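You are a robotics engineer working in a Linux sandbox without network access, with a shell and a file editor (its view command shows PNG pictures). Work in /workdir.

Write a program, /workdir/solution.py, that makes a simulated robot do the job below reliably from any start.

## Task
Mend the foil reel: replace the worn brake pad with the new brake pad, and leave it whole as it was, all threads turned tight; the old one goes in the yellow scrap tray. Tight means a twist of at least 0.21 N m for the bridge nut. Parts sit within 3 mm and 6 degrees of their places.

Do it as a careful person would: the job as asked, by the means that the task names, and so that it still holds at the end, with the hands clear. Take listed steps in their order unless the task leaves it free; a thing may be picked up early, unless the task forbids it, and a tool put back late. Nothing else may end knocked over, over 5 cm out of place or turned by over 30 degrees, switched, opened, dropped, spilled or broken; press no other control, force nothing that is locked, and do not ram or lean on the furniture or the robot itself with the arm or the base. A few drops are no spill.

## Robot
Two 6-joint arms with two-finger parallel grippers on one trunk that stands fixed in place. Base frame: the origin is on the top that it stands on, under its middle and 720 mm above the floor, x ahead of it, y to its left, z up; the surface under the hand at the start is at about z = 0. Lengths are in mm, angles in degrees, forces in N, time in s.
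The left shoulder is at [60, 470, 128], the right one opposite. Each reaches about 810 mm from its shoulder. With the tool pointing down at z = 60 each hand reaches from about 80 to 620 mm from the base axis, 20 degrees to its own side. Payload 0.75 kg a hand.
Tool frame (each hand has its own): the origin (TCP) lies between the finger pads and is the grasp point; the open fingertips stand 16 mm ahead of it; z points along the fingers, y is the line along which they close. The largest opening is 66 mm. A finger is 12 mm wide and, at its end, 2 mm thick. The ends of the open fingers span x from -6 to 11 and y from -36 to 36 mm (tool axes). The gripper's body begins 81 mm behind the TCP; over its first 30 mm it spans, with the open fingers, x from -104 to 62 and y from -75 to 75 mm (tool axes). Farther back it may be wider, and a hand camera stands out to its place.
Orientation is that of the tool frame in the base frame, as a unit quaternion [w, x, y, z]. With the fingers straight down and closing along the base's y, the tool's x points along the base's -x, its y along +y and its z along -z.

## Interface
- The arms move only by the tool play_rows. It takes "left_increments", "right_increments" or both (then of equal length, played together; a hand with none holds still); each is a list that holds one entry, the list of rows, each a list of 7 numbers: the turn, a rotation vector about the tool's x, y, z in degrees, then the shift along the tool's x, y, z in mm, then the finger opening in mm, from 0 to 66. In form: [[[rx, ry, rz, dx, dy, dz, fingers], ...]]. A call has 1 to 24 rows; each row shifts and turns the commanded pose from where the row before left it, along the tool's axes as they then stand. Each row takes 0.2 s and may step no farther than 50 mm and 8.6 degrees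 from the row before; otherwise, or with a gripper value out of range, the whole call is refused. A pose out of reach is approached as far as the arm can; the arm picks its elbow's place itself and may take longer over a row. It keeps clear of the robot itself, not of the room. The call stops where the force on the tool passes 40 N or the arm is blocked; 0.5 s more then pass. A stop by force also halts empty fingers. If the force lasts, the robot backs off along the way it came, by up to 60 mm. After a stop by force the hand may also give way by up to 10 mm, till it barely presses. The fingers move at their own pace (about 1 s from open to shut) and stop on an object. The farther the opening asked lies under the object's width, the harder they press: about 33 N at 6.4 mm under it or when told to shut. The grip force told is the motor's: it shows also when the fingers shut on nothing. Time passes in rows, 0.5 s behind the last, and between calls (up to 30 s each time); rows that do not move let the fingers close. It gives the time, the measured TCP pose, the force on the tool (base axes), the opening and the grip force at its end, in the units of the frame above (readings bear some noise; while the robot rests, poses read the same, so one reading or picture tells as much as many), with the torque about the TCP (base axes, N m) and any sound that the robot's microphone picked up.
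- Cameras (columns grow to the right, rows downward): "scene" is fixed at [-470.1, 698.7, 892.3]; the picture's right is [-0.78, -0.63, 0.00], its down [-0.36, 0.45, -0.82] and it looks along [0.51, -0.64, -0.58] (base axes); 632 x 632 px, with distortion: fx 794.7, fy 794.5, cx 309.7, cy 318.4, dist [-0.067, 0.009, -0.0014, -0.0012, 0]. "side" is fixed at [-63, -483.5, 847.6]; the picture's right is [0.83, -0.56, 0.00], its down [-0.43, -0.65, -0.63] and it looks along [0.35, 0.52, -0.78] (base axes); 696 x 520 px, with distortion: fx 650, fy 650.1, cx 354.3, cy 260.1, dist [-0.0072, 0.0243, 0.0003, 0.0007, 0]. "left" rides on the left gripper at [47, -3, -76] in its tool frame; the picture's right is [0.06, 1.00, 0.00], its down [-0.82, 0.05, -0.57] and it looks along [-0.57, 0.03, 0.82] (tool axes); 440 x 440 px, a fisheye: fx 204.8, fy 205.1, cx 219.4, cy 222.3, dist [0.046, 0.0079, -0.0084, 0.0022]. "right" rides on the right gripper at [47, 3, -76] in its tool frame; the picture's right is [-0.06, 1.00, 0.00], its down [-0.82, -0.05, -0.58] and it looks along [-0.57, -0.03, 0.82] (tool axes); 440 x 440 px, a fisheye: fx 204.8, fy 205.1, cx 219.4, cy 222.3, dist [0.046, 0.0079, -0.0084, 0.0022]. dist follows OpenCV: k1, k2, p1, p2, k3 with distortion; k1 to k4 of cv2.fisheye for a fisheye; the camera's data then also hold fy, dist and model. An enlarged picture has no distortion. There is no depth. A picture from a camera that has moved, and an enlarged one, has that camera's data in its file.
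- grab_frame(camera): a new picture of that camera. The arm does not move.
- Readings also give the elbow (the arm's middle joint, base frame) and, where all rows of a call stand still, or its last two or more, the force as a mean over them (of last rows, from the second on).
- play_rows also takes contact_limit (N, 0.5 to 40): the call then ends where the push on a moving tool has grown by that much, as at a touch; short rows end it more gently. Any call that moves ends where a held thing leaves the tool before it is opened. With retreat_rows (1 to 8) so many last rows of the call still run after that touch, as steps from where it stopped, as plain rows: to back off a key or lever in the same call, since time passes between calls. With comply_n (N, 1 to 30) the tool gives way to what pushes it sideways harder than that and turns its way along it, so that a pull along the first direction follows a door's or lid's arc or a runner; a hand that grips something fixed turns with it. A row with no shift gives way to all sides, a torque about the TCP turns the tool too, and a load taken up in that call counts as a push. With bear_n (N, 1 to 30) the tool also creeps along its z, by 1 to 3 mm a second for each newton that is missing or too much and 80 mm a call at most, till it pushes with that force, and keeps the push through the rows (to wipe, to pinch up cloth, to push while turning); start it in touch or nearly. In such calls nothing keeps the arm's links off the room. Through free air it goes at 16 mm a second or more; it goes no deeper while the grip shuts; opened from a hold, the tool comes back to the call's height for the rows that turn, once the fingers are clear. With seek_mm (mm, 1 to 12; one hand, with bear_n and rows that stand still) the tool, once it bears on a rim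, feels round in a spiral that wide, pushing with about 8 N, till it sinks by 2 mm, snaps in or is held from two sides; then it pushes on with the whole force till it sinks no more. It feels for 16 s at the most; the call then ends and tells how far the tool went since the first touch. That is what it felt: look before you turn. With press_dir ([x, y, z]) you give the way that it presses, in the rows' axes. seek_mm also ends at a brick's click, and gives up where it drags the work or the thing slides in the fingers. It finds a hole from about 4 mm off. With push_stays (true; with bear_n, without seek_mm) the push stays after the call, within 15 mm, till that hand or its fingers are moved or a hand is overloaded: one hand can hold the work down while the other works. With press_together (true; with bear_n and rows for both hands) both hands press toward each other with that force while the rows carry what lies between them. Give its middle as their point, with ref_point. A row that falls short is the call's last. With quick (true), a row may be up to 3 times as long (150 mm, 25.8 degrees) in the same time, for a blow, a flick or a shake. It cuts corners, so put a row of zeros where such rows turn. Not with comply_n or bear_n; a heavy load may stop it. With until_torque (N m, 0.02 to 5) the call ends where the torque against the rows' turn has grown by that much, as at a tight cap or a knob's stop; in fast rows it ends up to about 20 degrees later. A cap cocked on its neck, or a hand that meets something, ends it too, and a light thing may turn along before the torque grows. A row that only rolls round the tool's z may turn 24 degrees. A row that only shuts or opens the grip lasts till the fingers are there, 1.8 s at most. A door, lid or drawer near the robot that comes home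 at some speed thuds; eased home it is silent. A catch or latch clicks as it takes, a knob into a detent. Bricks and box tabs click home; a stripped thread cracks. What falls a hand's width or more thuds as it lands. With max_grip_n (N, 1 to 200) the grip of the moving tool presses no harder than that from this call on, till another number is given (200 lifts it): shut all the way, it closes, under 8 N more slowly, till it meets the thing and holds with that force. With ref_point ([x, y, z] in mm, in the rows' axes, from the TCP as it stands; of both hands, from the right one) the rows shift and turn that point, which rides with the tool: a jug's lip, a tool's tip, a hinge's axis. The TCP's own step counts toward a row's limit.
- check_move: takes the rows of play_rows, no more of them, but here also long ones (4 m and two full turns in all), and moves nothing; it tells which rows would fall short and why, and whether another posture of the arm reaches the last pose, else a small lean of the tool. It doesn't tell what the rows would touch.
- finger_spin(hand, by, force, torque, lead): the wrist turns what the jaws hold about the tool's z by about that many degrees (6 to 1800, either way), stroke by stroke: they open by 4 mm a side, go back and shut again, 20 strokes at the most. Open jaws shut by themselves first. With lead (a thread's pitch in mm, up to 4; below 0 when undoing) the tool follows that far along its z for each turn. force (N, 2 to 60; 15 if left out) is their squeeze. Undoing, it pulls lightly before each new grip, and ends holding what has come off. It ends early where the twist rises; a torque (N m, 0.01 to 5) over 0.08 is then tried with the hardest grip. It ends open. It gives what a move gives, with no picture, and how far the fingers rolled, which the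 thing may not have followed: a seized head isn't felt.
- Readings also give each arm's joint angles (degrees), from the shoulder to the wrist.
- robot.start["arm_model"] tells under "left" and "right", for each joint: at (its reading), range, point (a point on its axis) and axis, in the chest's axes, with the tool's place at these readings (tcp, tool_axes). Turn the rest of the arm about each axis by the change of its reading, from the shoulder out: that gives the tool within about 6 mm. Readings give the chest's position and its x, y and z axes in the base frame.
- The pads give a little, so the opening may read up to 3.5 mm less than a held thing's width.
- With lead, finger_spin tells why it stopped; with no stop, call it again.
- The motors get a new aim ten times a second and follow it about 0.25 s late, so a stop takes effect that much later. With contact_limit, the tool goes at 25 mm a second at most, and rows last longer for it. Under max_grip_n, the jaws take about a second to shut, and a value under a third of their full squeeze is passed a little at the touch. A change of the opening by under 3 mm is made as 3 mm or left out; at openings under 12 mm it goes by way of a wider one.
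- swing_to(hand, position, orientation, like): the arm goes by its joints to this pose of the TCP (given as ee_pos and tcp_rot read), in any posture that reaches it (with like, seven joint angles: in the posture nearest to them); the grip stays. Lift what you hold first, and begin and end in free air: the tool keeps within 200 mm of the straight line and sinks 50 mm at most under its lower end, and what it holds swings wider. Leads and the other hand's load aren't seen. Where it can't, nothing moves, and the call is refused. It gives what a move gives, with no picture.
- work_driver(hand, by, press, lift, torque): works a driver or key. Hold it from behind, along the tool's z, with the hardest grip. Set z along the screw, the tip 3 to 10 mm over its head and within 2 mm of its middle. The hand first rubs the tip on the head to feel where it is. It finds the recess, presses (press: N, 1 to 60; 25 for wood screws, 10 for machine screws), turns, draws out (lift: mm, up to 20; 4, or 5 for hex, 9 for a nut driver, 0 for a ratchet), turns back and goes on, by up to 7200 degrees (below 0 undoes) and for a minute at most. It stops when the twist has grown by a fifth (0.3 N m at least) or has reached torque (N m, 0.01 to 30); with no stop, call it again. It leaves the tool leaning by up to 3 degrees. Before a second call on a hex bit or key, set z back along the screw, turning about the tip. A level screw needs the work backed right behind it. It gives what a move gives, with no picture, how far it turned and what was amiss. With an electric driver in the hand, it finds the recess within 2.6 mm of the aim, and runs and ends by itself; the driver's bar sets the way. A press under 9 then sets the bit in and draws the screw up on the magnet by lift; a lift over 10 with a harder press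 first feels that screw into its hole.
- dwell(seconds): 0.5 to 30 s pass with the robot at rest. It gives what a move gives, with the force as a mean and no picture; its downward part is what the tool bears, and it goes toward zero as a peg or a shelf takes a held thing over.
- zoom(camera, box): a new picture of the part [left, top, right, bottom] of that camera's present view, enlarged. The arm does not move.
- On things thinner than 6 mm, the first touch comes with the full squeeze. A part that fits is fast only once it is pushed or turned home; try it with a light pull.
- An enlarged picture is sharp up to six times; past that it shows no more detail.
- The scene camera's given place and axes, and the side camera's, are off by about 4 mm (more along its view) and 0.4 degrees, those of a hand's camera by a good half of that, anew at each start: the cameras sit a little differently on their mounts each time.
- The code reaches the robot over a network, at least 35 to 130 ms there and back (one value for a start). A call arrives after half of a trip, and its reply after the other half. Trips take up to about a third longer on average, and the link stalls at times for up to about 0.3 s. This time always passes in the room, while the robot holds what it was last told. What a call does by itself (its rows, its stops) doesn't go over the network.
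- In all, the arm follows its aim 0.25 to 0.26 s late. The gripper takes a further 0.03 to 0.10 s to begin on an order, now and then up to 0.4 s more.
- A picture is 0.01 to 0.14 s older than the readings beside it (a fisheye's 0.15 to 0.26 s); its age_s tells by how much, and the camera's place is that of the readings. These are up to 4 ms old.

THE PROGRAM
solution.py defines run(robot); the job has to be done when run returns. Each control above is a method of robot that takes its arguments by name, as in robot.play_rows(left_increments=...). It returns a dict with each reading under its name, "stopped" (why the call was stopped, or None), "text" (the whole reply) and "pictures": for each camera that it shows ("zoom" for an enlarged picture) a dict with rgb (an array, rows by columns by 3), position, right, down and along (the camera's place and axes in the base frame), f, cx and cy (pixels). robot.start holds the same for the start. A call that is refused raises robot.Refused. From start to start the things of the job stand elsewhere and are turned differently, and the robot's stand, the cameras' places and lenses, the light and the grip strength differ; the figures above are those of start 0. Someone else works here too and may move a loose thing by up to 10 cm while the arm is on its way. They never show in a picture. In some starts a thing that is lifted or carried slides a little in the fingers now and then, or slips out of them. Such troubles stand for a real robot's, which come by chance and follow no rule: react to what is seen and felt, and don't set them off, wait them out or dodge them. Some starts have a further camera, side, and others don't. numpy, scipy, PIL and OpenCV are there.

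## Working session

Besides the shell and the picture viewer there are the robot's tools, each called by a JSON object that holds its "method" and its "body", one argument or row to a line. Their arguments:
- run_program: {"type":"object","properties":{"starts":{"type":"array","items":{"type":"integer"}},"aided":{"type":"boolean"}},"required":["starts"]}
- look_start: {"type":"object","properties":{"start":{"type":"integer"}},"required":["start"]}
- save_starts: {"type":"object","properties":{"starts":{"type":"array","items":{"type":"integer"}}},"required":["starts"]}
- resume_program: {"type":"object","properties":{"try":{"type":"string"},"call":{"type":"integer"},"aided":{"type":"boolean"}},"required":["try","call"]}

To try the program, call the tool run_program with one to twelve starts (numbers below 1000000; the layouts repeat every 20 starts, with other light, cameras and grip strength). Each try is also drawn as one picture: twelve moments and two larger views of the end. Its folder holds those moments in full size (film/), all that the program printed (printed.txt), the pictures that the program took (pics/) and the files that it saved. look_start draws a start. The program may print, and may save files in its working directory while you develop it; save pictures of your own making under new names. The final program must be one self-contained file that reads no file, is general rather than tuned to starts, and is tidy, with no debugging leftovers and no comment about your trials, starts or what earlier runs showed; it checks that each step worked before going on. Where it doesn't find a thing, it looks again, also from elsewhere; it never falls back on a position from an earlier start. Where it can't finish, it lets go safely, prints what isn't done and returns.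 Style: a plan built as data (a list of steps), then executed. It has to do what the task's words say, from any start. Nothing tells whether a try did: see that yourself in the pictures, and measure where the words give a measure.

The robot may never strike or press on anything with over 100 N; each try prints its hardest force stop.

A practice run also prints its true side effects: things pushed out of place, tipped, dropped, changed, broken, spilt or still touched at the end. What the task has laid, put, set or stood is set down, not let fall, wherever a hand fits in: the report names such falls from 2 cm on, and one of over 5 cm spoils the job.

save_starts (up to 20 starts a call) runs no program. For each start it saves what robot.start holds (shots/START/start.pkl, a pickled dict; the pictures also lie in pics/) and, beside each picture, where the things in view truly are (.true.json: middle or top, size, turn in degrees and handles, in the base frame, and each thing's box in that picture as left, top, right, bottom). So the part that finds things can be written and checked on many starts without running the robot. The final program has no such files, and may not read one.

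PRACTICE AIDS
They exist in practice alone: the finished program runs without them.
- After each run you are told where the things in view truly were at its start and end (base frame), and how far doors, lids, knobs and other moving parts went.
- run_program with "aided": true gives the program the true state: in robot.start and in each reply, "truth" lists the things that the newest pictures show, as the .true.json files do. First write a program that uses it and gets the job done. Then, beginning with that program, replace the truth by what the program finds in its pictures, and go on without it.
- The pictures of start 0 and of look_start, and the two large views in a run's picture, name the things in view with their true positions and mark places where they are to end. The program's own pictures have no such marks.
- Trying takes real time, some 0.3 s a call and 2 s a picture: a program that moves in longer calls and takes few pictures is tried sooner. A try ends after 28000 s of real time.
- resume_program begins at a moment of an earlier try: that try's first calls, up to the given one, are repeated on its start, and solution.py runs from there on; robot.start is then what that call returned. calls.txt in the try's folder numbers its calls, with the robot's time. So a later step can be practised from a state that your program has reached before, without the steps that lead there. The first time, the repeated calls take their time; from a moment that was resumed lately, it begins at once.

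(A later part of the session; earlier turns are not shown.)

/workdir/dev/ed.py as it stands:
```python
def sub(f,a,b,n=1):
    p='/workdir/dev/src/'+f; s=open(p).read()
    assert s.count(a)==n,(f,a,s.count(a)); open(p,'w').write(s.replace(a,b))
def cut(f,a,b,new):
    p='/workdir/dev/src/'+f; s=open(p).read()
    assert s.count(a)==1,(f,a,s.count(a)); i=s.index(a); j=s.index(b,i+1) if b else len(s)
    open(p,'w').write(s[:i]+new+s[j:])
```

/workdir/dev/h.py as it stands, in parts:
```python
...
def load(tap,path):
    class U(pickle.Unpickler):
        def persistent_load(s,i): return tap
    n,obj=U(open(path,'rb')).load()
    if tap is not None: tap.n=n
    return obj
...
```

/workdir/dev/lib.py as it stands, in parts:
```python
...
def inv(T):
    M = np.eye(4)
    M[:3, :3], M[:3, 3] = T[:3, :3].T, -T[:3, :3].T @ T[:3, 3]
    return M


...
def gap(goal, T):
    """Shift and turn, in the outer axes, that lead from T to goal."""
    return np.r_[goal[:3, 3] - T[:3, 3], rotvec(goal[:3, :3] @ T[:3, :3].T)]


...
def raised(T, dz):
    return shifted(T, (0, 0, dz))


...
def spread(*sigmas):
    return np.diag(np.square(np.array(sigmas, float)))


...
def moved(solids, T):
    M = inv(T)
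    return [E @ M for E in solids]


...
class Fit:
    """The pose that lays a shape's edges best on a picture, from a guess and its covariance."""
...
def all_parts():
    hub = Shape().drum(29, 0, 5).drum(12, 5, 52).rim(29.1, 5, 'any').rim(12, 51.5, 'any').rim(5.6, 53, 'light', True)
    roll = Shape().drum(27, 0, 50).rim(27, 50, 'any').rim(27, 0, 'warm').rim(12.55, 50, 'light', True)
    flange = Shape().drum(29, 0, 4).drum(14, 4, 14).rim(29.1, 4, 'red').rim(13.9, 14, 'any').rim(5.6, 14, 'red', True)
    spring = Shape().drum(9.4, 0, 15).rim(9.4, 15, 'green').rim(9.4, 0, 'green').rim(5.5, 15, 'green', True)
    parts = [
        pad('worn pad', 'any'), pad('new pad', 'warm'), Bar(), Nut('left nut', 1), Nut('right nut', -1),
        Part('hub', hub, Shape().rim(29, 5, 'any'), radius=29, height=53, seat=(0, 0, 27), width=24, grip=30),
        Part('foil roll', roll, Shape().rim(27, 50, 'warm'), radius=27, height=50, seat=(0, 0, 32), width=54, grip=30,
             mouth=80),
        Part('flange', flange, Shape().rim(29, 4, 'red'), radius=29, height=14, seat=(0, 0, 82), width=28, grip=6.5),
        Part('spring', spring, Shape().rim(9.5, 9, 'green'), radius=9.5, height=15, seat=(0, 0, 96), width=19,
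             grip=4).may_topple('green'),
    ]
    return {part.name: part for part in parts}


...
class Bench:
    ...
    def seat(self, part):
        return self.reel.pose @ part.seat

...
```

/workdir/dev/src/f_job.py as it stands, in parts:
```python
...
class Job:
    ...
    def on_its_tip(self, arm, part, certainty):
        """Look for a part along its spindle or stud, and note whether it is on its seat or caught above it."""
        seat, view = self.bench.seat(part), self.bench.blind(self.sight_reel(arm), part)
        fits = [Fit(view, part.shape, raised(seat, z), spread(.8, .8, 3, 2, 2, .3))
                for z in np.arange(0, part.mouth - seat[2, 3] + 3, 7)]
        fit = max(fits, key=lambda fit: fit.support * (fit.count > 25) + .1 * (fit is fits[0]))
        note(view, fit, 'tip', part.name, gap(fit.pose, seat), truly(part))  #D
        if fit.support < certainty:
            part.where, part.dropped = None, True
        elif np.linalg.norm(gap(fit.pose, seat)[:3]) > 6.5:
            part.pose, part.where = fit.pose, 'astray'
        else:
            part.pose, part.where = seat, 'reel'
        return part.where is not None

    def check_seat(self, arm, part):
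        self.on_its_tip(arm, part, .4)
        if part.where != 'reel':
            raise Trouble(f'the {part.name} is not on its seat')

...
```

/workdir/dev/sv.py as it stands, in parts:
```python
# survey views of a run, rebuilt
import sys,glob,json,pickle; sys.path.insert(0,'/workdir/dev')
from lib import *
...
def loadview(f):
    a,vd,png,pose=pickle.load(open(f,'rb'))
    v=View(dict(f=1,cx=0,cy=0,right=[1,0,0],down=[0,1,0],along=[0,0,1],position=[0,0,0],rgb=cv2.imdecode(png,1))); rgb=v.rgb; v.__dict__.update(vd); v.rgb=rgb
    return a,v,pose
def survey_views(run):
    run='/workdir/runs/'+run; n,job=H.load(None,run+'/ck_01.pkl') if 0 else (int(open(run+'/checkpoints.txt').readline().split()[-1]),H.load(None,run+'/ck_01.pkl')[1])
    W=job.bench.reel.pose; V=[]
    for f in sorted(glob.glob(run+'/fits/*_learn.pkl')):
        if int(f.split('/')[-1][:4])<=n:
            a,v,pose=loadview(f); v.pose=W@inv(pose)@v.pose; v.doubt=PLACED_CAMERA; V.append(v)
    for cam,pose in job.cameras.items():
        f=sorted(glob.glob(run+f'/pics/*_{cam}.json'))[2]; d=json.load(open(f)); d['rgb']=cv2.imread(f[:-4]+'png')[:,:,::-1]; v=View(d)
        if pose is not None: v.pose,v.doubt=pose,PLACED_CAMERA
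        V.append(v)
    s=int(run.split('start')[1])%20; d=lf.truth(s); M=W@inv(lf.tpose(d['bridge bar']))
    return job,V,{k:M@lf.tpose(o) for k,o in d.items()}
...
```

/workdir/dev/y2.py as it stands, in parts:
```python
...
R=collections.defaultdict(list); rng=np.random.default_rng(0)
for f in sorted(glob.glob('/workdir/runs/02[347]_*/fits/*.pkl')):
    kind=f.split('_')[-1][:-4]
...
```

```bash
cd /workdir; cat dev/sv.py; cat > dev/y5.py <<'EOF'
import sys,glob; sys.path.insert(0,'/workdir/dev')
from sv import *
parts=all_parts(); nxt={'new pad':['hub'],'hub':['foil roll'],'foil roll':['flange'],'flange':['spring'],'spring':['bridge bar'],'bridge bar':['left nut','right nut'],'left nut':['right nut']}
R=collections.defaultdict(list)
def best(v,part,seat):
    fits=[Fit(v,part.shape,raised(seat,z),spread(.8,.8,3,2,2,.3)) for z in np.arange(0,part.mouth-seat[2,3]+3,7)]
    fit=max(fits,key=lambda fit: fit.support*(fit.count>25)+.1*(fit is fits[0])); return fit.support,gap(fit.pose,seat)[2]
for run in sorted(glob.glob('/workdir/runs/02[347]_*')):
    if not os.path.exists(run+'/ck_01.pkl'): continue
    reel=None
    for f in sorted(glob.glob(run+'/fits/*_tip.pkl')):
        a,v,pose=loadview(f); name=a[1]; n=int(f.split('/')[-1][:4])
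        if reel is None:
            try: reel=H.load(None,run+'/ck_01.pkl')[1].bench.reel.pose
            except Exception as e: break
        p=parts[name]; seat=reel@p.seat
        if 'nut' in name and pose[2,3]>126: seat=raised(seat,7.5)
        R[name.replace('left ','').replace('right ',''),'+'].append(best(v,p,seat)[0])
        if n<200: continue
        v.blinds=v.blinds+moved(p.shape.solids,inv(v.pose)@pose)
        for m in nxt.get(name,[]):
            q=parts[m]; seat=reel@q.seat
            if 'nut' in m: seat=raised(seat,7.5)
            R[m.replace('left ','').replace('right ',''),'-'].append(best(v,q,seat)[0])
for k in sorted(R): sys.stdout.write(f'{k} {len(R[k])} low {np.sort(R[k])[:5]} high {np.sort(R[k])[-6:]}\n')
EOF
python dev/y5.py
```

```text
# survey views of a run, rebuilt
import sys,glob,json,pickle; sys.path.insert(0,'/workdir/dev')
from lib import *
import lf
def loadview(f):
    a,vd,png,pose=pickle.load(open(f,'rb'))
    v=View(dict(f=1,cx=0,cy=0,right=[1,0,0],down=[0,1,0],along=[0,0,1],position=[0,0,0],rgb=cv2.imdecode(png,1))); rgb=v.rgb; v.__dict__.update(vd); v.rgb=rgb
    return a,v,pose
def survey_views(run):
    run='/workdir/runs/'+run; n,job=H.load(None,run+'/ck_01.pkl') if 0 else (int(open(run+'/checkpoints.txt').readline().split()[-1]),H.load(None,run+'/ck_01.pkl')[1])
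    W=job.bench.reel.pose; V=[]
    for f in sorted(glob.glob(run+'/fits/*_learn.pkl')):
        if int(f.split('/')[-1][:4])<=n:
            a,v,pose=loadview(f); v.pose=W@inv(pose)@v.pose; v.doubt=PLACED_CAMERA; V.append(v)
    for cam,pose in job.cameras.items():
        f=sorted(glob.glob(run+f'/pics/*_{cam}.json'))[2]; d=json.load(open(f)); d['rgb']=cv2.imread(f[:-4]+'png')[:,:,::-1]; v=View(d)
        if pose is not None: v.pose,v.doubt=pose,PLACED_CAMERA
        V.append(v)
    s=int(run.split('start')[1])%20; d=lf.truth(s); M=W@inv(lf.tpose(d['bridge bar']))
    return job,V,{k:M@lf.tpose(o) for k,o in d.items()}
if __name__=='__main__':
    job,V,T=survey_views('022_start6'); b=job.bench; b.tray.where=None
    for v in V: b.blind(v,b.tray)
    P=T['yellow scrap tray']; ims=[]
    for v in V:
        f=Fit(v,b.tray.shape,P,spread(10,10,.3,.1,.1,7)+v.doubt_at(P),WIDE); g=Fit(v,b.tray.shape,b.tray.pose,spread(10,10,.3,.1,.1,7)+v.doubt_at(P),WIDE)
        sys.stdout.write(f'{f.support:.2f} {f.count} {gap(f.pose,P)} | {g.support:.2f} {g.count}\n'); ims.append(cv2.resize(H.draw(v,[f],2),(640,640)))
    H.montage(ims,4,'/workdir/pics/t1.png')
('bridge bar', '+') 12 low [0.78 0.81 0.82 0.82 0.82] high [0.83 0.83 0.84 0.84 0.85 0.85]
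('bridge bar', '-') 13 low [0.22 0.24 0.25 0.26 0.28] high [0.31 0.32 0.32 0.35 0.35 0.36]
('flange', '+') 13 low [0.73 0.74 0.75 0.78 0.78] high [0.79 0.79 0.8  0.8  0.8  0.81]
('flange', '-') 14 low [0.29 0.39 0.51 0.72 0.72] high [0.75 0.75 0.76 0.77 0.78 0.79]
('foil roll', '+') 14 low [0.8  0.8  0.81 0.82 0.82] high [0.84 0.84 0.84 0.85 0.86 0.86]
('foil roll', '-') 14 low [0.18 0.25 0.28 0.34 0.37] high [0.43 0.45 0.46 0.46 0.48 0.51]
('hub', '+') 14 low [0.71 0.77 0.78 0.79 0.79] high [0.82 0.82 0.83 0.83 0.83 0.84]
('hub', '-') 14 low [0.23 0.24 0.24 0.24 0.25] high [0.29 0.3  0.31 0.36 0.37 0.38]
('new pad', '+') 14 low [0.73 0.82 0.83 0.84 0.85] high [0.86 0.86 0.86 0.86 0.86 0.86]
('nut', '+') 105 low [0.61 0.62 0.66 0.66 0.67] high [0.81 0.81 0.82 0.82 0.83 0.83]
('nut', '-') 61 low [0. 0. 0. 0. 0.] high [0.33 0.34 0.34 0.35 0.36 0.4 ]
('spring', '+') 13 low [0.67 0.67 0.68 0.68 0.7 ] high [0.73 0.79 0.82 0.83 0.84 0.85]
('spring', '-') 13 low [0.   0.06 0.08 0.09 0.11] high [0.16 0.17 0.17 0.18 0.18 0.19]
```

```bash
cd /workdir; sed -i "s/R\[name.replace('left ','').replace('right ',''),'+'\].append(best(v,p,seat)\[0\])/R[name.replace('left ','').replace('right ',''),'+'].append(best(v,p,seat))/; s/append(best(v,q,seat)\[0\])/append(best(v,q,seat))/; s/return fit.support,gap(fit.pose,seat)\[2\]/return fit.support,*gap(fit.pose,seat)[:5]/" dev/y5.py; sed -i '$d' dev/y5.py; cat >> dev/y5.py <<'EOF'
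for k in sorted(R):
    A=np.array(R[k]); sys.stdout.write(f'{k} {len(A)} dz {np.percentile(A[:,3],[0,5,50,95,100])} dxy {np.percentile(np.hypot(A[:,1],A[:,2]),[50,95,100])} tilt {np.percentile(np.hypot(A[:,4],A[:,5]),[50,95,100])}\n')
    if k[1]=='-' and k[0] in ('flange','foil roll'): sys.stdout.write(str(A)+'\n')
EOF
python dev/y5.py
```

```text
('bridge bar', '+') 12 dz [-1.06 -0.94 -0.38 -0.13 -0.12] dxy [0.35 0.81 0.97] tilt [0.36 0.76 0.87]
('bridge bar', '-') 13 dz [-4.88 -3.49 -1.01  2.03  2.43] dxy [0.77 1.47 1.56] tilt [1.14 2.45 3.5 ]
('flange', '+') 13 dz [-0.88 -0.83 -0.12  0.53  0.59] dxy [0.51 0.68 0.7 ] tilt [1.86 2.47 2.88]
('flange', '-') 14 dz [-11.52 -11.45  -8.49  -3.47  -0.66] dxy [0.74 1.35 1.5 ] tilt [2.63 4.84 5.21]
[[  0.72  -0.53  -0.31  -8.51  -1.16   3.71]
 [  0.72  -0.71  -0.09  -7.13   0.08   1.32]
 [  0.77  -0.09   0.23  -7.68   0.46   2.03]
 [  0.75  -0.31  -0.01  -5.96   1.44   1.56]
 [  0.78  -0.75   0.08 -11.52  -1.14   2.25]
 [  0.73  -0.08   0.02  -9.05  -1.88   2.26]
 [  0.51  -0.09   1.27  -9.14   1.66   2.21]
 [  0.79  -0.54  -0.24  -7.71  -1.33   3.46]
 [  0.29   1.47  -0.29  -0.66  -0.83   1.04]
 [  0.39  -0.68  -0.38  -4.98  -2.72   0.37]
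 [  0.75  -0.5    0.58  -9.62  -3.83   3.54]
 [  0.72  -0.46   0.09  -8.46  -1.14   1.74]
 [  0.72  -0.25   0.79  -9.86  -0.57   2.11]
 [  0.76  -0.78   0.04 -11.41  -4.08   2.2 ]]
('foil roll', '+') 14 dz [-0.44 -0.43  0.48  1.43  1.65] dxy [0.34 0.98 1.3 ] tilt [0.83 2.02 2.3 ]
('foil roll', '-') 14 dz [-8.4  -5.37 -1.21  3.2   3.44] dxy [0.33 1.   1.04] tilt [1.88 6.04 6.34]
[[ 0.51 -0.15  0.14 -1.77 -0.78 -0.46]
 [ 0.46 -0.38  0.27 -1.02 -1.44 -2.51]
 [ 0.43 -0.82  0.05  3.07 -0.1  -4.64]
 [ 0.43 -0.93  0.01  3.44 -0.33 -4.73]
 [ 0.46 -0.13  0.13 -3.69 -0.46 -0.7 ]
 [ 0.38 -1.04 -0.04  1.98  0.38 -6.33]
 [ 0.42 -0.96  0.18  2.62 -0.67 -5.84]
 [ 0.48 -0.3   0.45 -8.4  -2.7  -1.46]
 [ 0.25  0.22  0.51 -1.4  -2.74  0.78]
 [ 0.34 -0.02 -0.18 -1.47  0.44  0.38]
 [ 0.45  0.1  -0.04 -3.74  0.26  0.45]
 [ 0.37 -0.08 -0.15 -0.01  0.72 -0.51]
 [ 0.28 -0.16  0.12 -3.54 -0.56  0.07]
 [ 0.18 -0.13  0.01  1.18  0.64  0.29]]
('hub', '+') 14 dz [-1.26 -0.99  0.78  2.49  2.95] dxy [0.48 1.02 1.06] tilt [0.73 1.49 2.1 ]
('hub', '-') 14 dz [-3.01 -2.8   0.88 26.32 34.84] dxy [0.96 3.37 3.47] tilt [1.76 4.37 4.38]
('new pad', '+') 14 dz [-2.1  -1.99 -0.24  1.52  1.76] dxy [0.43 0.8  0.94] tilt [0.86 1.5  2.  ]
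('nut', '+') 105 dz [-1.31 -0.97  0.43  2.04  3.66] dxy [0.39 0.85 0.94] tilt [1.28 1.93 2.26]
('nut', '-') 61 dz [-6.39 -4.19  0.    2.91 11.67] dxy [0.18 0.86 1.46] tilt [0.49 1.85 2.4 ]
('spring', '+') 13 dz [-1.48 -1.17  0.14  0.87  0.98] dxy [0.34 0.62 0.63] tilt [0.55 1.19 1.3 ]
('spring', '-') 13 dz [-3.5  -3.42  0.01 10.58 23.38] dxy [0.72 2.47 2.95] tilt [1.01 3.11 3.42]
```

```bash
cd /workdir; cat > /tmp/e4.py <<'EOF'
import sys; sys.path.insert(0,'/workdir/dev')
from ed import *
sub('f_job.py',"        if fit.support < certainty:\n","        if fit.support < certainty or fit.pose[2, 3] < seat[2, 3] - 4:\n")
sub('f_job.py',"self.on_its_tip(arm, part, .4)","self.on_its_tip(arm, part, .45)")
EOF
python /tmp/e4.py; python dev/build.py; cat solution.py
```

```text
import sys; sys.path.insert(0,'/workdir/dev')
from lib import run
```

{"method": "run_program", "body": {
  "starts": [162,179,175,176,174,171],
  "aided": true
}}

```text
start 162: the program ran to its end; ended at 1748 s after 838 calls; force stops 0; side effects: none; picture: runs/033_start162/film.png
truly, at the start (base frame, mm): new brake pad middle [170.0, 214.0, 5.0], turned 61.0 degrees; reel hub middle [130.0, 0.0, 54.0], turned -90.0 degrees; narrow foil roll middle [130.0, 0.0, 57.0], turned -90.0 degrees; reel flange middle [130.0, 0.0, 89.0], turned -90.0 degrees; brake spring middle [130.0, 0.0, 104.0], turned -90.0 degrees; bridge bar middle [130.0, 0.0, 117.0], turned -90.0 degrees; bridge nut middle [130.0, 80.0, 129.0], turned -90.0 degrees; bridge nut middle [130.0, -80.0, 129.0], turned -90.0 degrees; worn brake pad middle [130.0, 0.0, 23.0], turned -90.0 degrees; yellow scrap tray top [122.0, -198.0, 4.0], turned -162.0 degrees; leaflet middle [397.0, -55.0, 133.0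], turned -90.0 degrees; yellow scrap tray middle [122.0, -198.0, 14.0], turned -162.0 degrees
truly, at the end (base frame, mm): new brake pad middle [130.0, 1.0, 23.0], turned 61.0 degrees; reel hub middle [130.0, 0.0, 54.0], turned -92.0 degrees; narrow foil roll middle [131.0, 0.0, 57.0], turned -91.0 degrees; reel flange middle [130.0, 0.0, 89.0], turned -91.0 degrees; brake spring middle [130.0, 1.0, 104.0], turned -91.0 degrees; bridge bar middle [130.0, 1.0, 117.0], turned -90.0 degrees; bridge nut middle [130.0, 80.0, 128.0], turned -158.0 degrees; bridge nut middle [130.0, -80.0, 128.0], turned -114.0 degrees; worn brake pad middle [124.0, -196.0, 9.0], turned -163.0 degrees; yellow scrap tray top [123.0, -196.0, 4.0], turned -162.0 degrees; yellow scrap tray middle [123.0, -196.0, 14.0], turned -162.0 degrees; leaflet middle [397.0, -55.0, 133.0], turned -90.0 degrees
the left nut is tight at 0.37 N m
the right nut is tight at 0.30 N m
The reel is mended. cpu 107

start 179: the program ran to its end; ended at 665 s after 258 calls; force stops 0; side effects: fr bridge is still touched; picture: runs/033_start179/film.png
truly, at the start (base frame, mm): new brake pad middle [172.0, 193.0, 5.0], turned -96.0 degrees; reel hub middle [130.0, 0.0, 54.0], turned -90.0 degrees; narrow foil roll middle [130.0, 0.0, 57.0], turned -90.0 degrees; reel flange middle [130.0, 0.0, 89.0], turned -90.0 degrees; brake spring middle [130.0, 0.0, 104.0], turned -90.0 degrees; bridge bar middle [130.0, 0.0, 117.0], turned -90.0 degrees; bridge nut middle [130.0, 80.0, 129.0], turned -90.0 degrees; bridge nut middle [130.0, -80.0, 129.0], turned -90.0 degrees; worn brake pad middle [130.0, 0.0, 23.0], turned -90.0 degrees; yellow scrap tray top [49.0, -178.0, 4.0], turned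 -101.0 degrees; leaflet middle [335.0, -86.0, 133.0], turned -83.0 degrees; yellow scrap tray middle [49.0, -178.0, 14.0], turned -101.0 degrees
truly, at the end (base frame, mm): new brake pad middle [172.0, 193.0, 5.0], turned -96.0 degrees; reel hub middle [130.0, 0.0, 54.0], turned -90.0 degrees; narrow foil roll middle [130.0, 0.0, 57.0], turned -90.0 degrees; reel flange middle [130.0, 0.0, 89.0], turned -90.0 degrees; brake spring middle [130.0, 0.0, 104.0], turned -90.0 degrees; bridge bar middle [235.0, 390.0, 200.0], turned 157.0 degrees; bridge nut middle [281.0, 218.0, 7.0], turned 50.0 degrees; bridge nut middle [183.0, -259.0, 7.0], turned -34.0 degrees; worn brake pad middle [130.0, 0.0, 23.0], turned -90.0 degrees; yellow scrap tray top [49.0, -178.0, 4.0], turned -101.0 degrees; leaflet middle [335.0, -86.0, 133.0], turned -83.0 degrees; yellow scrap tray middle [49.0, -178.0, 14.0], turned -101.0 degrees
bring bridge bar table: something is under the bridge bar
bring bridge bar table: there is no place for the bridge bar
bring bridge bar table: there is no place for the bridge bar
bring bridge bar table: there is no place for the bridge bar
bring bridge bar table: there is no place for the bridge bar
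bring bridge bar table: there is no place for the bridge bar
bring bridge bar table: there is no place for the bridge bar
bring bridge bar table: there is no place for the bridge bar
Not done: bring bridge bar table; bring spring table; bring flange table; bring foil roll table; bring hub table; bring worn pad tray; bring new pad reel; bring hub reel; bring foil roll reel; bring flange reel; bring spring reel; bring bridge bar reel; bring left nut reel; tighten left nut; bring right nut reel; tighten right nut; rest
bring bridge bar table: there is no place for the bridge bar
bring bridge bar table: there is no place for the bridge bar
bring bridge bar table: there is no place for the bridge bar
bring bridge bar table: there is no place for the bridge bar
bring bridge bar table: there is no place for the bridge bar
bring bridge bar table: there is no place for the bridge bar
bring bridge bar table: there is no place for the bridge bar
bring bridge bar table: there is no place for the bridge bar

start 175: the program ran to its end; ended at 1730 s after 829 calls; force stops 0; side effects: none; picture: runs/033_start175/film.png
truly, at the start (base frame, mm): new brake pad middle [39.0, 197.0, 5.0], turned -27.0 degrees; reel hub middle [130.0, 50.0, 54.0], turned -90.0 degrees; narrow foil roll middle [130.0, 50.0, 57.0], turned -90.0 degrees; reel flange middle [130.0, 50.0, 89.0], turned -90.0 degrees; brake spring middle [130.0, 50.0, 104.0], turned -90.0 degrees; bridge bar middle [130.0, 50.0, 117.0], turned -90.0 degrees; bridge nut middle [130.0, 130.0, 129.0], turned -90.0 degrees; bridge nut middle [130.0, -30.0, 129.0], turned -90.0 degrees; worn brake pad middle [130.0, 50.0, 23.0], turned -90.0 degrees; yellow scrap tray top [58.0, -145.0, 4.0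], turned -115.0 degrees; leaflet middle [361.0, 33.0, 133.0], turned -77.0 degrees
truly, at the end (base frame, mm): new brake pad middle [130.0, 50.0, 23.0], turned -16.0 degrees; reel hub middle [130.0, 50.0, 54.0], turned -89.0 degrees; narrow foil roll middle [131.0, 50.0, 57.0], turned -90.0 degrees; reel flange middle [130.0, 50.0, 89.0], turned -90.0 degrees; brake spring middle [129.0, 50.0, 104.0], turned -91.0 degrees; bridge bar middle [131.0, 50.0, 117.0], turned -90.0 degrees; bridge nut middle [130.0, 130.0, 128.0], turned -140.0 degrees; bridge nut middle [130.0, -30.0, 128.0], turned -134.0 degrees; worn brake pad middle [57.0, -149.0, 9.0], turned -115.0 degrees; yellow scrap tray top [55.0, -149.0, 4.0], turned -115.0 degrees; yellow scrap tray middle [55.0, -149.0, 14.0], turned -115.0 degrees; leaflet middle [361.0, 33.0, 133.0], turned -77.0 degrees
the left nut is tight at 0.28 N m
the right nut is tight at 0.39 N m
The reel is mended. cpu 111

start 176: the program ran to its end; ended at 1101 s after 659 calls; force stops 0; side effects: none; picture: runs/033_start176/film.png
truly, at the start (base frame, mm): new brake pad middle [194.0, 254.0, 5.0], turned -7.0 degrees; reel hub middle [180.0, 50.0, 54.0], turned -90.0 degrees; narrow foil roll middle [180.0, 50.0, 57.0], turned -90.0 degrees; reel flange middle [180.0, 50.0, 89.0], turned -90.0 degrees; brake spring middle [180.0, 50.0, 104.0], turned -90.0 degrees; bridge bar middle [180.0, 50.0, 117.0], turned -90.0 degrees; bridge nut middle [180.0, 130.0, 129.0], turned -90.0 degrees; bridge nut middle [180.0, -30.0, 129.0], turned -90.0 degrees; worn brake pad middle [180.0, 50.0, 23.0], turned -90.0 degrees; yellow scrap tray top [135.0, -164.0, 4.0], turned -95.0 degrees; leaflet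 middle [410.0, 82.0, 133.0], turned -83.0 degrees
truly, at the end (base frame, mm): new brake pad middle [180.0, 51.0, 23.0], turned 23.0 degrees; reel hub middle [180.0, 50.0, 54.0], turned -89.0 degrees; narrow foil roll middle [180.0, 51.0, 57.0], turned -90.0 degrees; reel flange middle [180.0, 50.0, 89.0], turned -114.0 degrees; brake spring middle [180.0, 51.0, 104.0], turned -108.0 degrees; bridge bar middle [180.0, 50.0, 117.0], turned -90.0 degrees; bridge nut middle [180.0, 130.0, 128.0], turned -56.0 degrees; bridge nut middle [180.0, -30.0, 128.0], turned 96.0 degrees; worn brake pad middle [132.0, -168.0, 9.0], turned -94.0 degrees; yellow scrap tray top [134.0, -170.0, 4.0], turned -95.0 degrees; yellow scrap tray middle [134.0, -170.0, 14.0], turned -95.0 degrees; leaflet middle [410.0, 82.0, 133.0], turned -83.0 degrees
bring flange reel: the flange is not where it was
the left nut is tight at 0.40 N m
the right nut is tight at 0.42 N m
The reel is mended. cpu 78

start 174: the program ran to its end; ended at 1018 s after 616 calls; force stops 0; side effects: none; picture: runs/033_start174/film.png
truly, at the start (base frame, mm): new brake pad middle [291.0, -18.0, 5.0], turned 24.0 degrees; reel hub middle [180.0, 0.0, 54.0], turned -90.0 degrees; narrow foil roll middle [180.0, 0.0, 57.0], turned -90.0 degrees; reel flange middle [180.0, 0.0, 89.0], turned -90.0 degrees; brake spring middle [180.0, 0.0, 104.0], turned -90.0 degrees; bridge bar middle [180.0, 0.0, 117.0], turned -90.0 degrees; bridge nut middle [180.0, 80.0, 129.0], turned -90.0 degrees; bridge nut middle [180.0, -80.0, 129.0], turned -90.0 degrees; worn brake pad middle [180.0, 0.0, 23.0], turned -90.0 degrees; yellow scrap tray top [240.0, -247.0, 4.0], turned -111.0 degrees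; leaflet middle [441.0, -3.0, 133.0], turned -90.0 degrees; yellow scrap tray middle [240.0, -247.0, 14.0], turned -111.0 degrees
truly, at the end (base frame, mm): new brake pad middle [180.0, 0.0, 23.0], turned -166.0 degrees; reel hub middle [180.0, 1.0, 54.0], turned -95.0 degrees; narrow foil roll middle [180.0, 1.0, 57.0], turned -95.0 degrees; reel flange middle [180.0, 0.0, 89.0], turned -95.0 degrees; brake spring middle [180.0, -1.0, 104.0], turned -90.0 degrees; bridge bar middle [180.0, 0.0, 117.0], turned -90.0 degrees; bridge nut middle [180.0, 80.0, 128.0], turned -122.0 degrees; bridge nut middle [180.0, -80.0, 128.0], turned 98.0 degrees; worn brake pad middle [239.0, -245.0, 9.0], turned -110.0 degrees; yellow scrap tray top [240.0, -246.0, 4.0], turned -111.0 degrees; yellow scrap tray middle [240.0, -246.0, 14.0], turned -111.0 degrees
the left nut is tight at 0.39 N m
the right nut is tight at 0.37 N m
The reel is mended. cpu 71

start 171: the program ran to its end; ended at 1035 s after 654 calls; force stops 0; side effects: none; picture: runs/033_start171/film.png
truly, at the start (base frame, mm): new brake pad middle [425.0, 246.0, 5.0], turned 99.0 degrees; reel hub middle [230.0, 50.0, 54.0], turned -90.0 degrees; narrow foil roll middle [230.0, 50.0, 57.0], turned -90.0 degrees; reel flange middle [230.0, 50.0, 89.0], turned -90.0 degrees; brake spring middle [230.0, 50.0, 104.0], turned -90.0 degrees; bridge bar middle [230.0, 50.0, 117.0], turned -90.0 degrees; bridge nut middle [230.0, 130.0, 129.0], turned -90.0 degrees; bridge nut middle [230.0, -30.0, 129.0], turned -90.0 degrees; worn brake pad middle [230.0, 50.0, 23.0], turned -90.0 degrees; yellow scrap tray top [147.0, -157.0, 4.0], turned -122.0 degrees; leaflet middle [505.0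, -45.0, 133.0], turned -92.0 degrees; yellow scrap tray middle [147.0, -157.0, 14.0], turned -122.0 degrees
truly, at the end (base frame, mm): new brake pad middle [230.0, 51.0, 23.0], turned 79.0 degrees; reel hub middle [229.0, 50.0, 54.0], turned -94.0 degrees; narrow foil roll middle [229.0, 51.0, 57.0], turned -90.0 degrees; reel flange middle [230.0, 51.0, 89.0], turned -90.0 degrees; brake spring middle [230.0, 50.0, 104.0], turned -89.0 degrees; bridge bar middle [229.0, 51.0, 117.0], turned -90.0 degrees; bridge nut middle [230.0, 130.0, 128.0], turned -128.0 degrees; bridge nut middle [230.0, -30.0, 128.0], turned 174.0 degrees; worn brake pad middle [141.0, -157.0, 9.0], turned -57.0 degrees; yellow scrap tray top [143.0, -159.0, 4.0], turned -122.0 degrees; yellow scrap tray middle [143.0, -159.0, 14.0], turned -122.0 degrees; leaflet middle [505.0, -45.0, 133.0], turned -92.0 degrees
bring worn pad tray: the worn pad is not where it was
the left nut is tight at 0.31 N m
the right nut is tight at 0.36 N m
The reel is mended. cpu 79
```

```bash
cd /workdir; grep -n "===== 3" -A30 runs/033_start179/log.txt | cut -c1-220; grep -n "PRINT" -B6 -A8 runs/033_start176/log.txt | head -60 | cut -c1-220;  grep -n "PRINT" -B10 -A8 runs/033_start171/log.txt | head -40 | cut -c1-220
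```

```text
107:#223 ===== 3 ('bring', 'bridge bar', 'table') t 329.90 562.70 cpu 45.77
108-#223 take bridge bar left 34.86 0 84.43 45.55 [74.2 0.5 114.2 38.8 28.9 133.2]
109-#227 learn left [2.2 1.0 0.5 0.1 -0.2 0.2] sup 0.62 n 278
110-#229 learn left [0.7 0.5 -0.1 0.1 -0.2 -0.1] sup 0.63 n 262
111-#232 at [0.3 -0.5 -0.1 0.1 0.1 -0.4]
112-#233 clamp bridge bar 30.40 30.60
113-#235 load bridge bar [0.3 -0.1 -1.2 5.9 -0.6 -2.8] [130.8 -0.1 141.5 6.9 0.2 -2.1] T[([133.0, -1.0, 146.0], -92.0, 10)] sup 0.69 n 146
114-#235 put bridge bar table left 17.70 0 [380.0 300.0 0.0 -0.0 -0.0 -150.0] -63.46 [41.6 37.8 76.0 -25.6 111.5 -17.2]
115-#235 way 3 1 [10, 1] [-7.7, 9.4]
116-#238 load bridge bar [-0.2 -0.1 -0.7 0.9 0.1 -0.5] [381.9 298.8 65.4 0.9 -1.6 -149.6] T[([385.0, 299.0, 69.0], 120.0, 6)] sup 0.77 n 147
117-#241 sink 0.00 3 [-0.5 -0.7 9.2 -0.0 -0.0 0.1] [-5.7, 6.4, 17.1]
118-#242 sink 0.00 8 [0.2 -0.9 8.2 -0.3 -0.2 0.2] [-6.4, 7.9, 23.0]
119-#242 PRINT bring bridge bar table: something is under the bridge bar
120-#244 PRINT bring bridge bar table: there is no place for the bridge bar
121-#245 PRINT bring bridge bar table: there is no place for the bridge bar
122-#246 PRINT bring bridge bar table: there is no place for the bridge bar
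123-#247 PRINT bring bridge bar table: there is no place for the bridge bar
124-#248 PRINT bring bridge bar table: there is no place for the bridge bar
125-#249 PRINT bring bridge bar table: there is no place for the bridge bar
126-#250 PRINT bring bridge bar table: there is no place for the bridge bar
127-#250 PRINT Not done: bring bridge bar table; bring spring table; bring flange table; bring foil roll table; bring hub table; bring worn pad tray; bring new pad reel; bring hub reel; bring foil roll reel; bring flange
128-#250 PRINT bring bridge bar table: there is no place for the bridge bar
129-#251 PRINT bring bridge bar table: there is no place for the bridge bar
130-#252 PRINT bring bridge bar table: there is no place for the bridge bar
131-#253 PRINT bring bridge bar table: there is no place for the bridge bar
132-#254 PRINT bring bridge bar table: there is no place for the bridge bar
133-#255 PRINT bring bridge bar table: there is no place for the bridge bar
134-#256 PRINT bring bridge bar table: there is no place for the bridge bar
135-#257 PRINT bring bridge bar table: there is no place for the bridge bar
205-#388 tip foil roll [0.1 0.1 -0.7 -0.4 0.4 -0.0] T[([180.0, 51.0, 57.0], -90.0, 0)] sup 0.80 n 96
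206-#388 ===== 12 ('bring', 'flange', 'reel') t 570.70 662.50 cpu 60.44
207-#388 take flange left 2.87 0 0.00 8.10 [12.5 6.9 108.3 1.5 69.0 14.6]
208-#390 way 1 2 [3, 2] [74.8, 7.8]
209-#392 sight flange [0.6 0.2 -0.3 -0.0 -0.0 0.0] [400.5 399.6 -1.3 -0.3 0.1 0.0] T[([400.0, 391.0, 7.0], -85.0, 0)] sup 0.80 n 126
210-#394 sight flange [11.2 -5.5 1.6 0.3 0.0 0.0] [411.7 394.1 0.4 -0.0 0.1 0.0] T[([479.0, 339.0, 7.0], -85.0, 0)] sup 0.11 n 116
211:#394 PRINT bring flange reel: the flange is not where it was
212-#399 search flange 4 False 0.79 [475.8 349.1 0.0 0.0 0.0 -0.0] T[([479.0, 339.0, 7.0], -85.0, 0)]
213-#399 way 1 1 [1, 7] [7.3, 14.8]
214-#401 search flange 1 False 0.79 [478.3 348.2 0.0 0.0 0.0 -0.0] T[([479.0, 339.0, 7.0], -85.0, 0)]
215-#401 take flange left 6.07 110 109.99 14.00 [12.0 12.0 102.0 13.5 55.7 118.4]
216-#401 way 2 1 [16, 1] [16.2, 5.4]
217-#404 sight flange [1.6 0.9 -1.1 -0.1 0.0 -0.0] [479.9 349.1 -1.1 -0.1 0.0 -0.0] T[([479.0, 339.0, 7.0], -85.0, 0)] sup 0.83 n 126
218-#406 sight flange [-0.0 0.3 0.4 -0.1 0.3 -0.0] [479.8 349.4 -0.7 -0.2 0.3 -0.0] T[([479.0, 339.0, 7.0], -85.0, 0)] sup 0.83 n 113
219-#413 at [0.0 -0.6 -2.3 -0.1 0.1 -0.1]
--
304-#555 clamp left nut 26.20 32.60
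305-#556 turn -330 True -329.04 122.65 [-0.5 -0.1 0.4 -0.0 0.1 -0.0] 26.20 0.12 [1.0, -2.3, -0.5] T[([180.0, 130.0, 129.0], 138.0, 0), ([277.0, -202.0, 7.0], 114.0, 0)]
306-#559 clamp left nut 26.20 32.30
307-#561 turn -330 False -191.52 122.00 [-0.6 -0.4 1.0 -0.3 -0.1 -0.0] 26.20 -0.32 [0.9, -1.1, 2.2] T[([180.0, 130.0, 128.0], -55.0, 0), ([277.0, -202.0, 7.0], 114.0, 0)]
308-#565 clamp left nut 26.90 32.30
309-#566 turn -4 True -3.13 122.00 [-0.5 0.0 0.7 -0.2 -0.1 0.0] 26.90 0.45 [-0.3, -0.9, 1.0] T[([180.0, 130.0, 128.0], -56.0, 0), ([277.0, -202.0, 7.0], 114.0, 0)]
310:#566 PRINT the left nut is tight at 0.40 N m
311-#569 learn left [-0.0 -0.5 0.4 -0.1 0.0 0.0] sup 0.77 n 230
312-#569 tip left nut [-0.4 0.5 0.8 -0.4 -0.4 0.0] T[([180.0, 130.0, 128.0], -56.0, 0), ([277.0, -202.0, 7.0], 114.0, 0)] sup 0.73 n 36
313-#569 ===== 17 ('bring', 'right nut', 'reel') t 946.40 818.10 cpu 74.41
314-#569 take right nut right 0.00 0 0.00 0.46 [48.6 3.5 113.1 3.4 65.4 43.9]
315-#573 sight right nut [-0.2 2.8 -2.4 0.2 -0.6 0.0] [281.9 -194.1 0.8 0.1 -0.1 0.0] T[([180.0, 130.0, 128.0], -56.0, 0), ([277.0, -202.0, 7.0], 114.0, 0)] sup 0.70 n 72
316-#575 sight right nut [-0.3 -0.4 -0.4 0.0 -0.0 0.0] [281.7 -194.4 0.3 0.1 -0.2 0.0] T[([180.0, 130.0, 128.0], -56.0, 0), ([277.0, -202.0, 7.0], 114.0, 0)] sup 0.69 n 72
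317-#580 at [0.0 -0.6 -0.3 -0.2 0.2 0.3]
318-#581 clamp right nut 26.90 26.50
--
349-#644 turn -320 False -266.77 122.00 [-0.7 -0.3 -0.8 0.1 0.1 0.0] 26.20 -0.39 [0.1, 3.3, 2.3] T[([180.0, 130.0, 128.0], -56.0, 0), ([180.0, -30.0, 128.0], 97.0, 0)]
350-#651 clamp right nut 26.90 32.40
351-#652 turn -4 True -3.24 122.00 [-1.1 1.5 2.5 0.5 -0.1 0.0] 26.60 0.26 [1.2, 6.6, 2.8] T[([180.0, 130.0, 128.0], -56.0, 0), ([180.0, -30.0, 128.0], 97.0, 0)]
352-#653 turn -4 True -4.13 122.00 [-0.9 1.5 2.5 0.5 -0.1 0.0] 26.40 0.20 [1.1, 3.3, 0.7] T[([180.0, 130.0, 128.0], -56.0, 0), ([180.0, -30.0, 128.0], 97.0, 0)]
353-#654 turn -4 True -3.73 122.00 [-0.8 1.6 2.5 0.5 -0.0 -0.0] 26.40 0.36 [0.3, 0.5, 0.6] T[([180.0, 130.0, 128.0], -56.0, 0), ([180.0, -30.0, 128.0], 97.0, 0)]
354-#655 turn -4 True -3.73 122.00 [-0.7 1.1 2.5 0.5 -0.0 -0.0] 26.40 0.51 [1.1, 2.4, 0.2] T[([180.0, 130.0, 128.0], -56.0, 0), ([180.0, -30.0, 128.0], 96.0, 0)]
355:#655 PRINT the right nut is tight at 0.42 N m
356-#658 learn right [-0.2 0.1 -0.1 0.0 -0.0 0.0] sup 0.67 n 280
357-#658 tip right nut [-0.4 -0.1 -0.8 -1.3 0.2 -0.0] T[([180.0, 130.0, 128.0], -56.0, 0), ([180.0, -30.0, 128.0], 96.0, 0)] sup 0.75 n 36
358-#658 ===== 19 ('rest',) t 951.60 1096.20 cpu 77.79
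359:#659 PRINT The reel is mended. cpu 78
133-#274 put worn pad table left 0.68 50 [120.0 60.0 0.0 0.0 0.0 50.0] 50.01 [72.2 8.7 111.1 23.4 51.2 103.0]
134-#274 way 1 1 [2, 1] [24.1, 8.8]
135-#276 load worn pad [-0.1 -0.1 -0.2 -0.1 2.4 0.0] [118.9 62.5 68.9 -0.4 1.9 49.8] T[([118.0, 63.0, 74.0], -45.0, 2)] sup 0.80 n 70
136-#279 sink 0.00 3 [-0.5 0.1 -0.5 0.0 0.1 -0.4] [-1.0, -0.4, 6.3]
137-#283 sight worn pad [-0.1 -0.4 -0.2 -0.0 0.0 0.0] [119.9 59.6 -0.2 -0.0 0.0 50.0] T[([119.0, 61.0, 5.0], -45.0, 0)] sup 0.74 n 81
138-#283 take worn pad right 12.20 100 150.00 26.01 [73.5 33.1 72.0 26.7 71.7 -86.8]
139-#284 way 1 1 [1, 1] [10.9, 72.3]
140-#285 way 1 1 [2, 1] [79.6, 22.8]
141-#287 sight worn pad [-0.6 0.6 -0.6 -0.5 -0.2 0.0] [119.2 60.2 -0.8 -0.6 0.1 50.0] T[([119.0, 61.0, 5.0], -45.0, 0)] sup 0.72 n 107
142-#289 sight worn pad [1.3 -3.1 1.8 0.5 0.2 0.0] [120.5 57.2 0.9 -0.0 0.1 50.0] T[([136.0, -28.0, 5.0], -45.0, 0)] sup 0.13 n 107
143:#289 PRINT bring worn pad tray: the worn pad is not where it was
144-#294 search worn pad 4 False 0.75 [135.8 -27.9 0.0 0.0 0.0 -0.0] T[([136.0, -28.0, 5.0], -45.0, 0)]
145-#294 way 2 1 [2, 7] [25.7, 29.3]
146-#297 search worn pad 1 False 0.82 [136.2 -28.3 0.0 0.0 0.0 -0.0] T[([136.0, -28.0, 5.0], -45.0, 0)]
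147-#297 take worn pad right 6.40 -40 -40.00 14.00 [73.6 13.3 85.5 13.1 77.1 108.8]
148-#299 sight worn pad [-0.4 0.3 -1.6 0.1 -0.1 0.0] [135.8 -28.0 -1.6 0.1 -0.1 -0.0] T[([136.0, -28.0, 5.0], -45.0, 0)] sup 0.80 n 93
149-#301 sight worn pad [0.7 0.3 1.5 -0.3 -0.3 -0.0] [136.5 -27.7 -0.1 -0.2 -0.4 -0.0] T[([136.0, -28.0, 5.0], -45.0, 0)] sup 0.69 n 83
150-#303 at [0.7 -0.2 -0.9 -0.1 0.0 0.1]
151-#304 clamp worn pad 48.80 32.30
--
308-#548 clamp left nut 26.20 33.10
309-#549 turn -320 True -319.44 123.95 [0.0 0.1 0.8 0.3 0.0 0.0] 26.20 0.08 [-2.1, 4.1, 1.3] T[([230.0, 130.0, 130.0], 92.0, 0), ([316.0, -137.0, 7.0], -168.0, 0)]
310-#552 clamp left nut 26.60 32.60
311-#553 turn -320 True -319.02 122.85 [1.0 -0.4 0.5 0.0 0.0 0.0] 26.40 0.07 [-1.9, -0.1, 3.6] T[([230.0, 130.0, 129.0], 133.0, 0), ([316.0, -137.0, 7.0], -168.0, 0)]
312-#556 clamp left nut 26.80 32.50
313-#558 turn -320 False -273.80 122.00 [1.7 0.5 0.3 0.1 0.2 0.0] 26.20 -0.33 [1.0, 0.2, -0.7] T[([230.0, 130.0, 128.0], -128.0, 0), ([316.0, -137.0, 7.0], -168.0, 0)]
314-#565 clamp left nut 26.80 32.60
315-#566 turn -4 True -2.94 122.00 [-0.4 0.6 0.1 -0.2 -0.2 0.0] 27.00 0.40 [2.3, -5.7, 0.6] T[([230.0, 130.0, 128.0], -128.0, 0), ([316.0, -137.0, 7.0], -168.0, 0)]
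316-#567 turn -4 True -4.49 122.00 [-0.5 0.6 0.1 -0.1 -0.1 -0.0] 26.80 0.30 [0.2, -3.6, 0.0] T[([230.0, 130.0, 128.0], -128.0, 0), ([316.0, -137.0, 7.0], -168.0, 0)]
317-#568 turn -4 True -4.11 122.00 [-0.7 0.8 0.3 -0.1 -0.1 -0.0] 26.60 0.17 [0.1, -2.4, 0.9] T[([230.0, 130.0, 128.0], -128.0, 0), ([316.0, -137.0, 7.0], -168.0, 0)]
318:#568 PRINT the left nut is tight at 0.31 N m
319-#571 learn left [-0.4 0.0 0.2 -0.0 0.1 0.0] sup 0.80 n 219
320-#571 tip left nut [-0.5 0.5 1.0 -0.8 -1.0 -0.0] T[([230.0, 130.0, 128.0], -128.0, 0), ([316.0, -137.0, 7.0], -168.0, 0)] sup 0.72 n 40
321-#571 ===== 17 ('bring', 'right nut', 'reel') t 891.50 629.50 cpu 75.81
322-#571 take right nut right 0.00 0 0.00 0.47 [51.8 16.6 94.7 0.3 70.3 49.5]
323-#575 sight right nut [0.2 1.2 -0.5 0.1 -0.3 0.0] [317.7 -136.1 0.6 -0.0 0.2 0.0] T[([230.0, 130.0, 128.0], -128.0, 0), ([316.0, -137.0, 7.0], -168.0, 0)] sup 0.74 n 72
324-#577 sight right nut [-0.5 -0.4 -0.1 0.2 -0.5 -0.0] [317.2 -136.5 0.5 0.2 -0.3 0.0] T[([230.0, 130.0, 128.0], -128.0, 0), ([316.0, -137.0, 7.0], -168.0, 0)] sup 0.70 n 72
325-#583 at [-0.7 -0.1 -0.4 -0.2 0.0 0.1]
326-#584 clamp right nut 26.20 32.60
--
```

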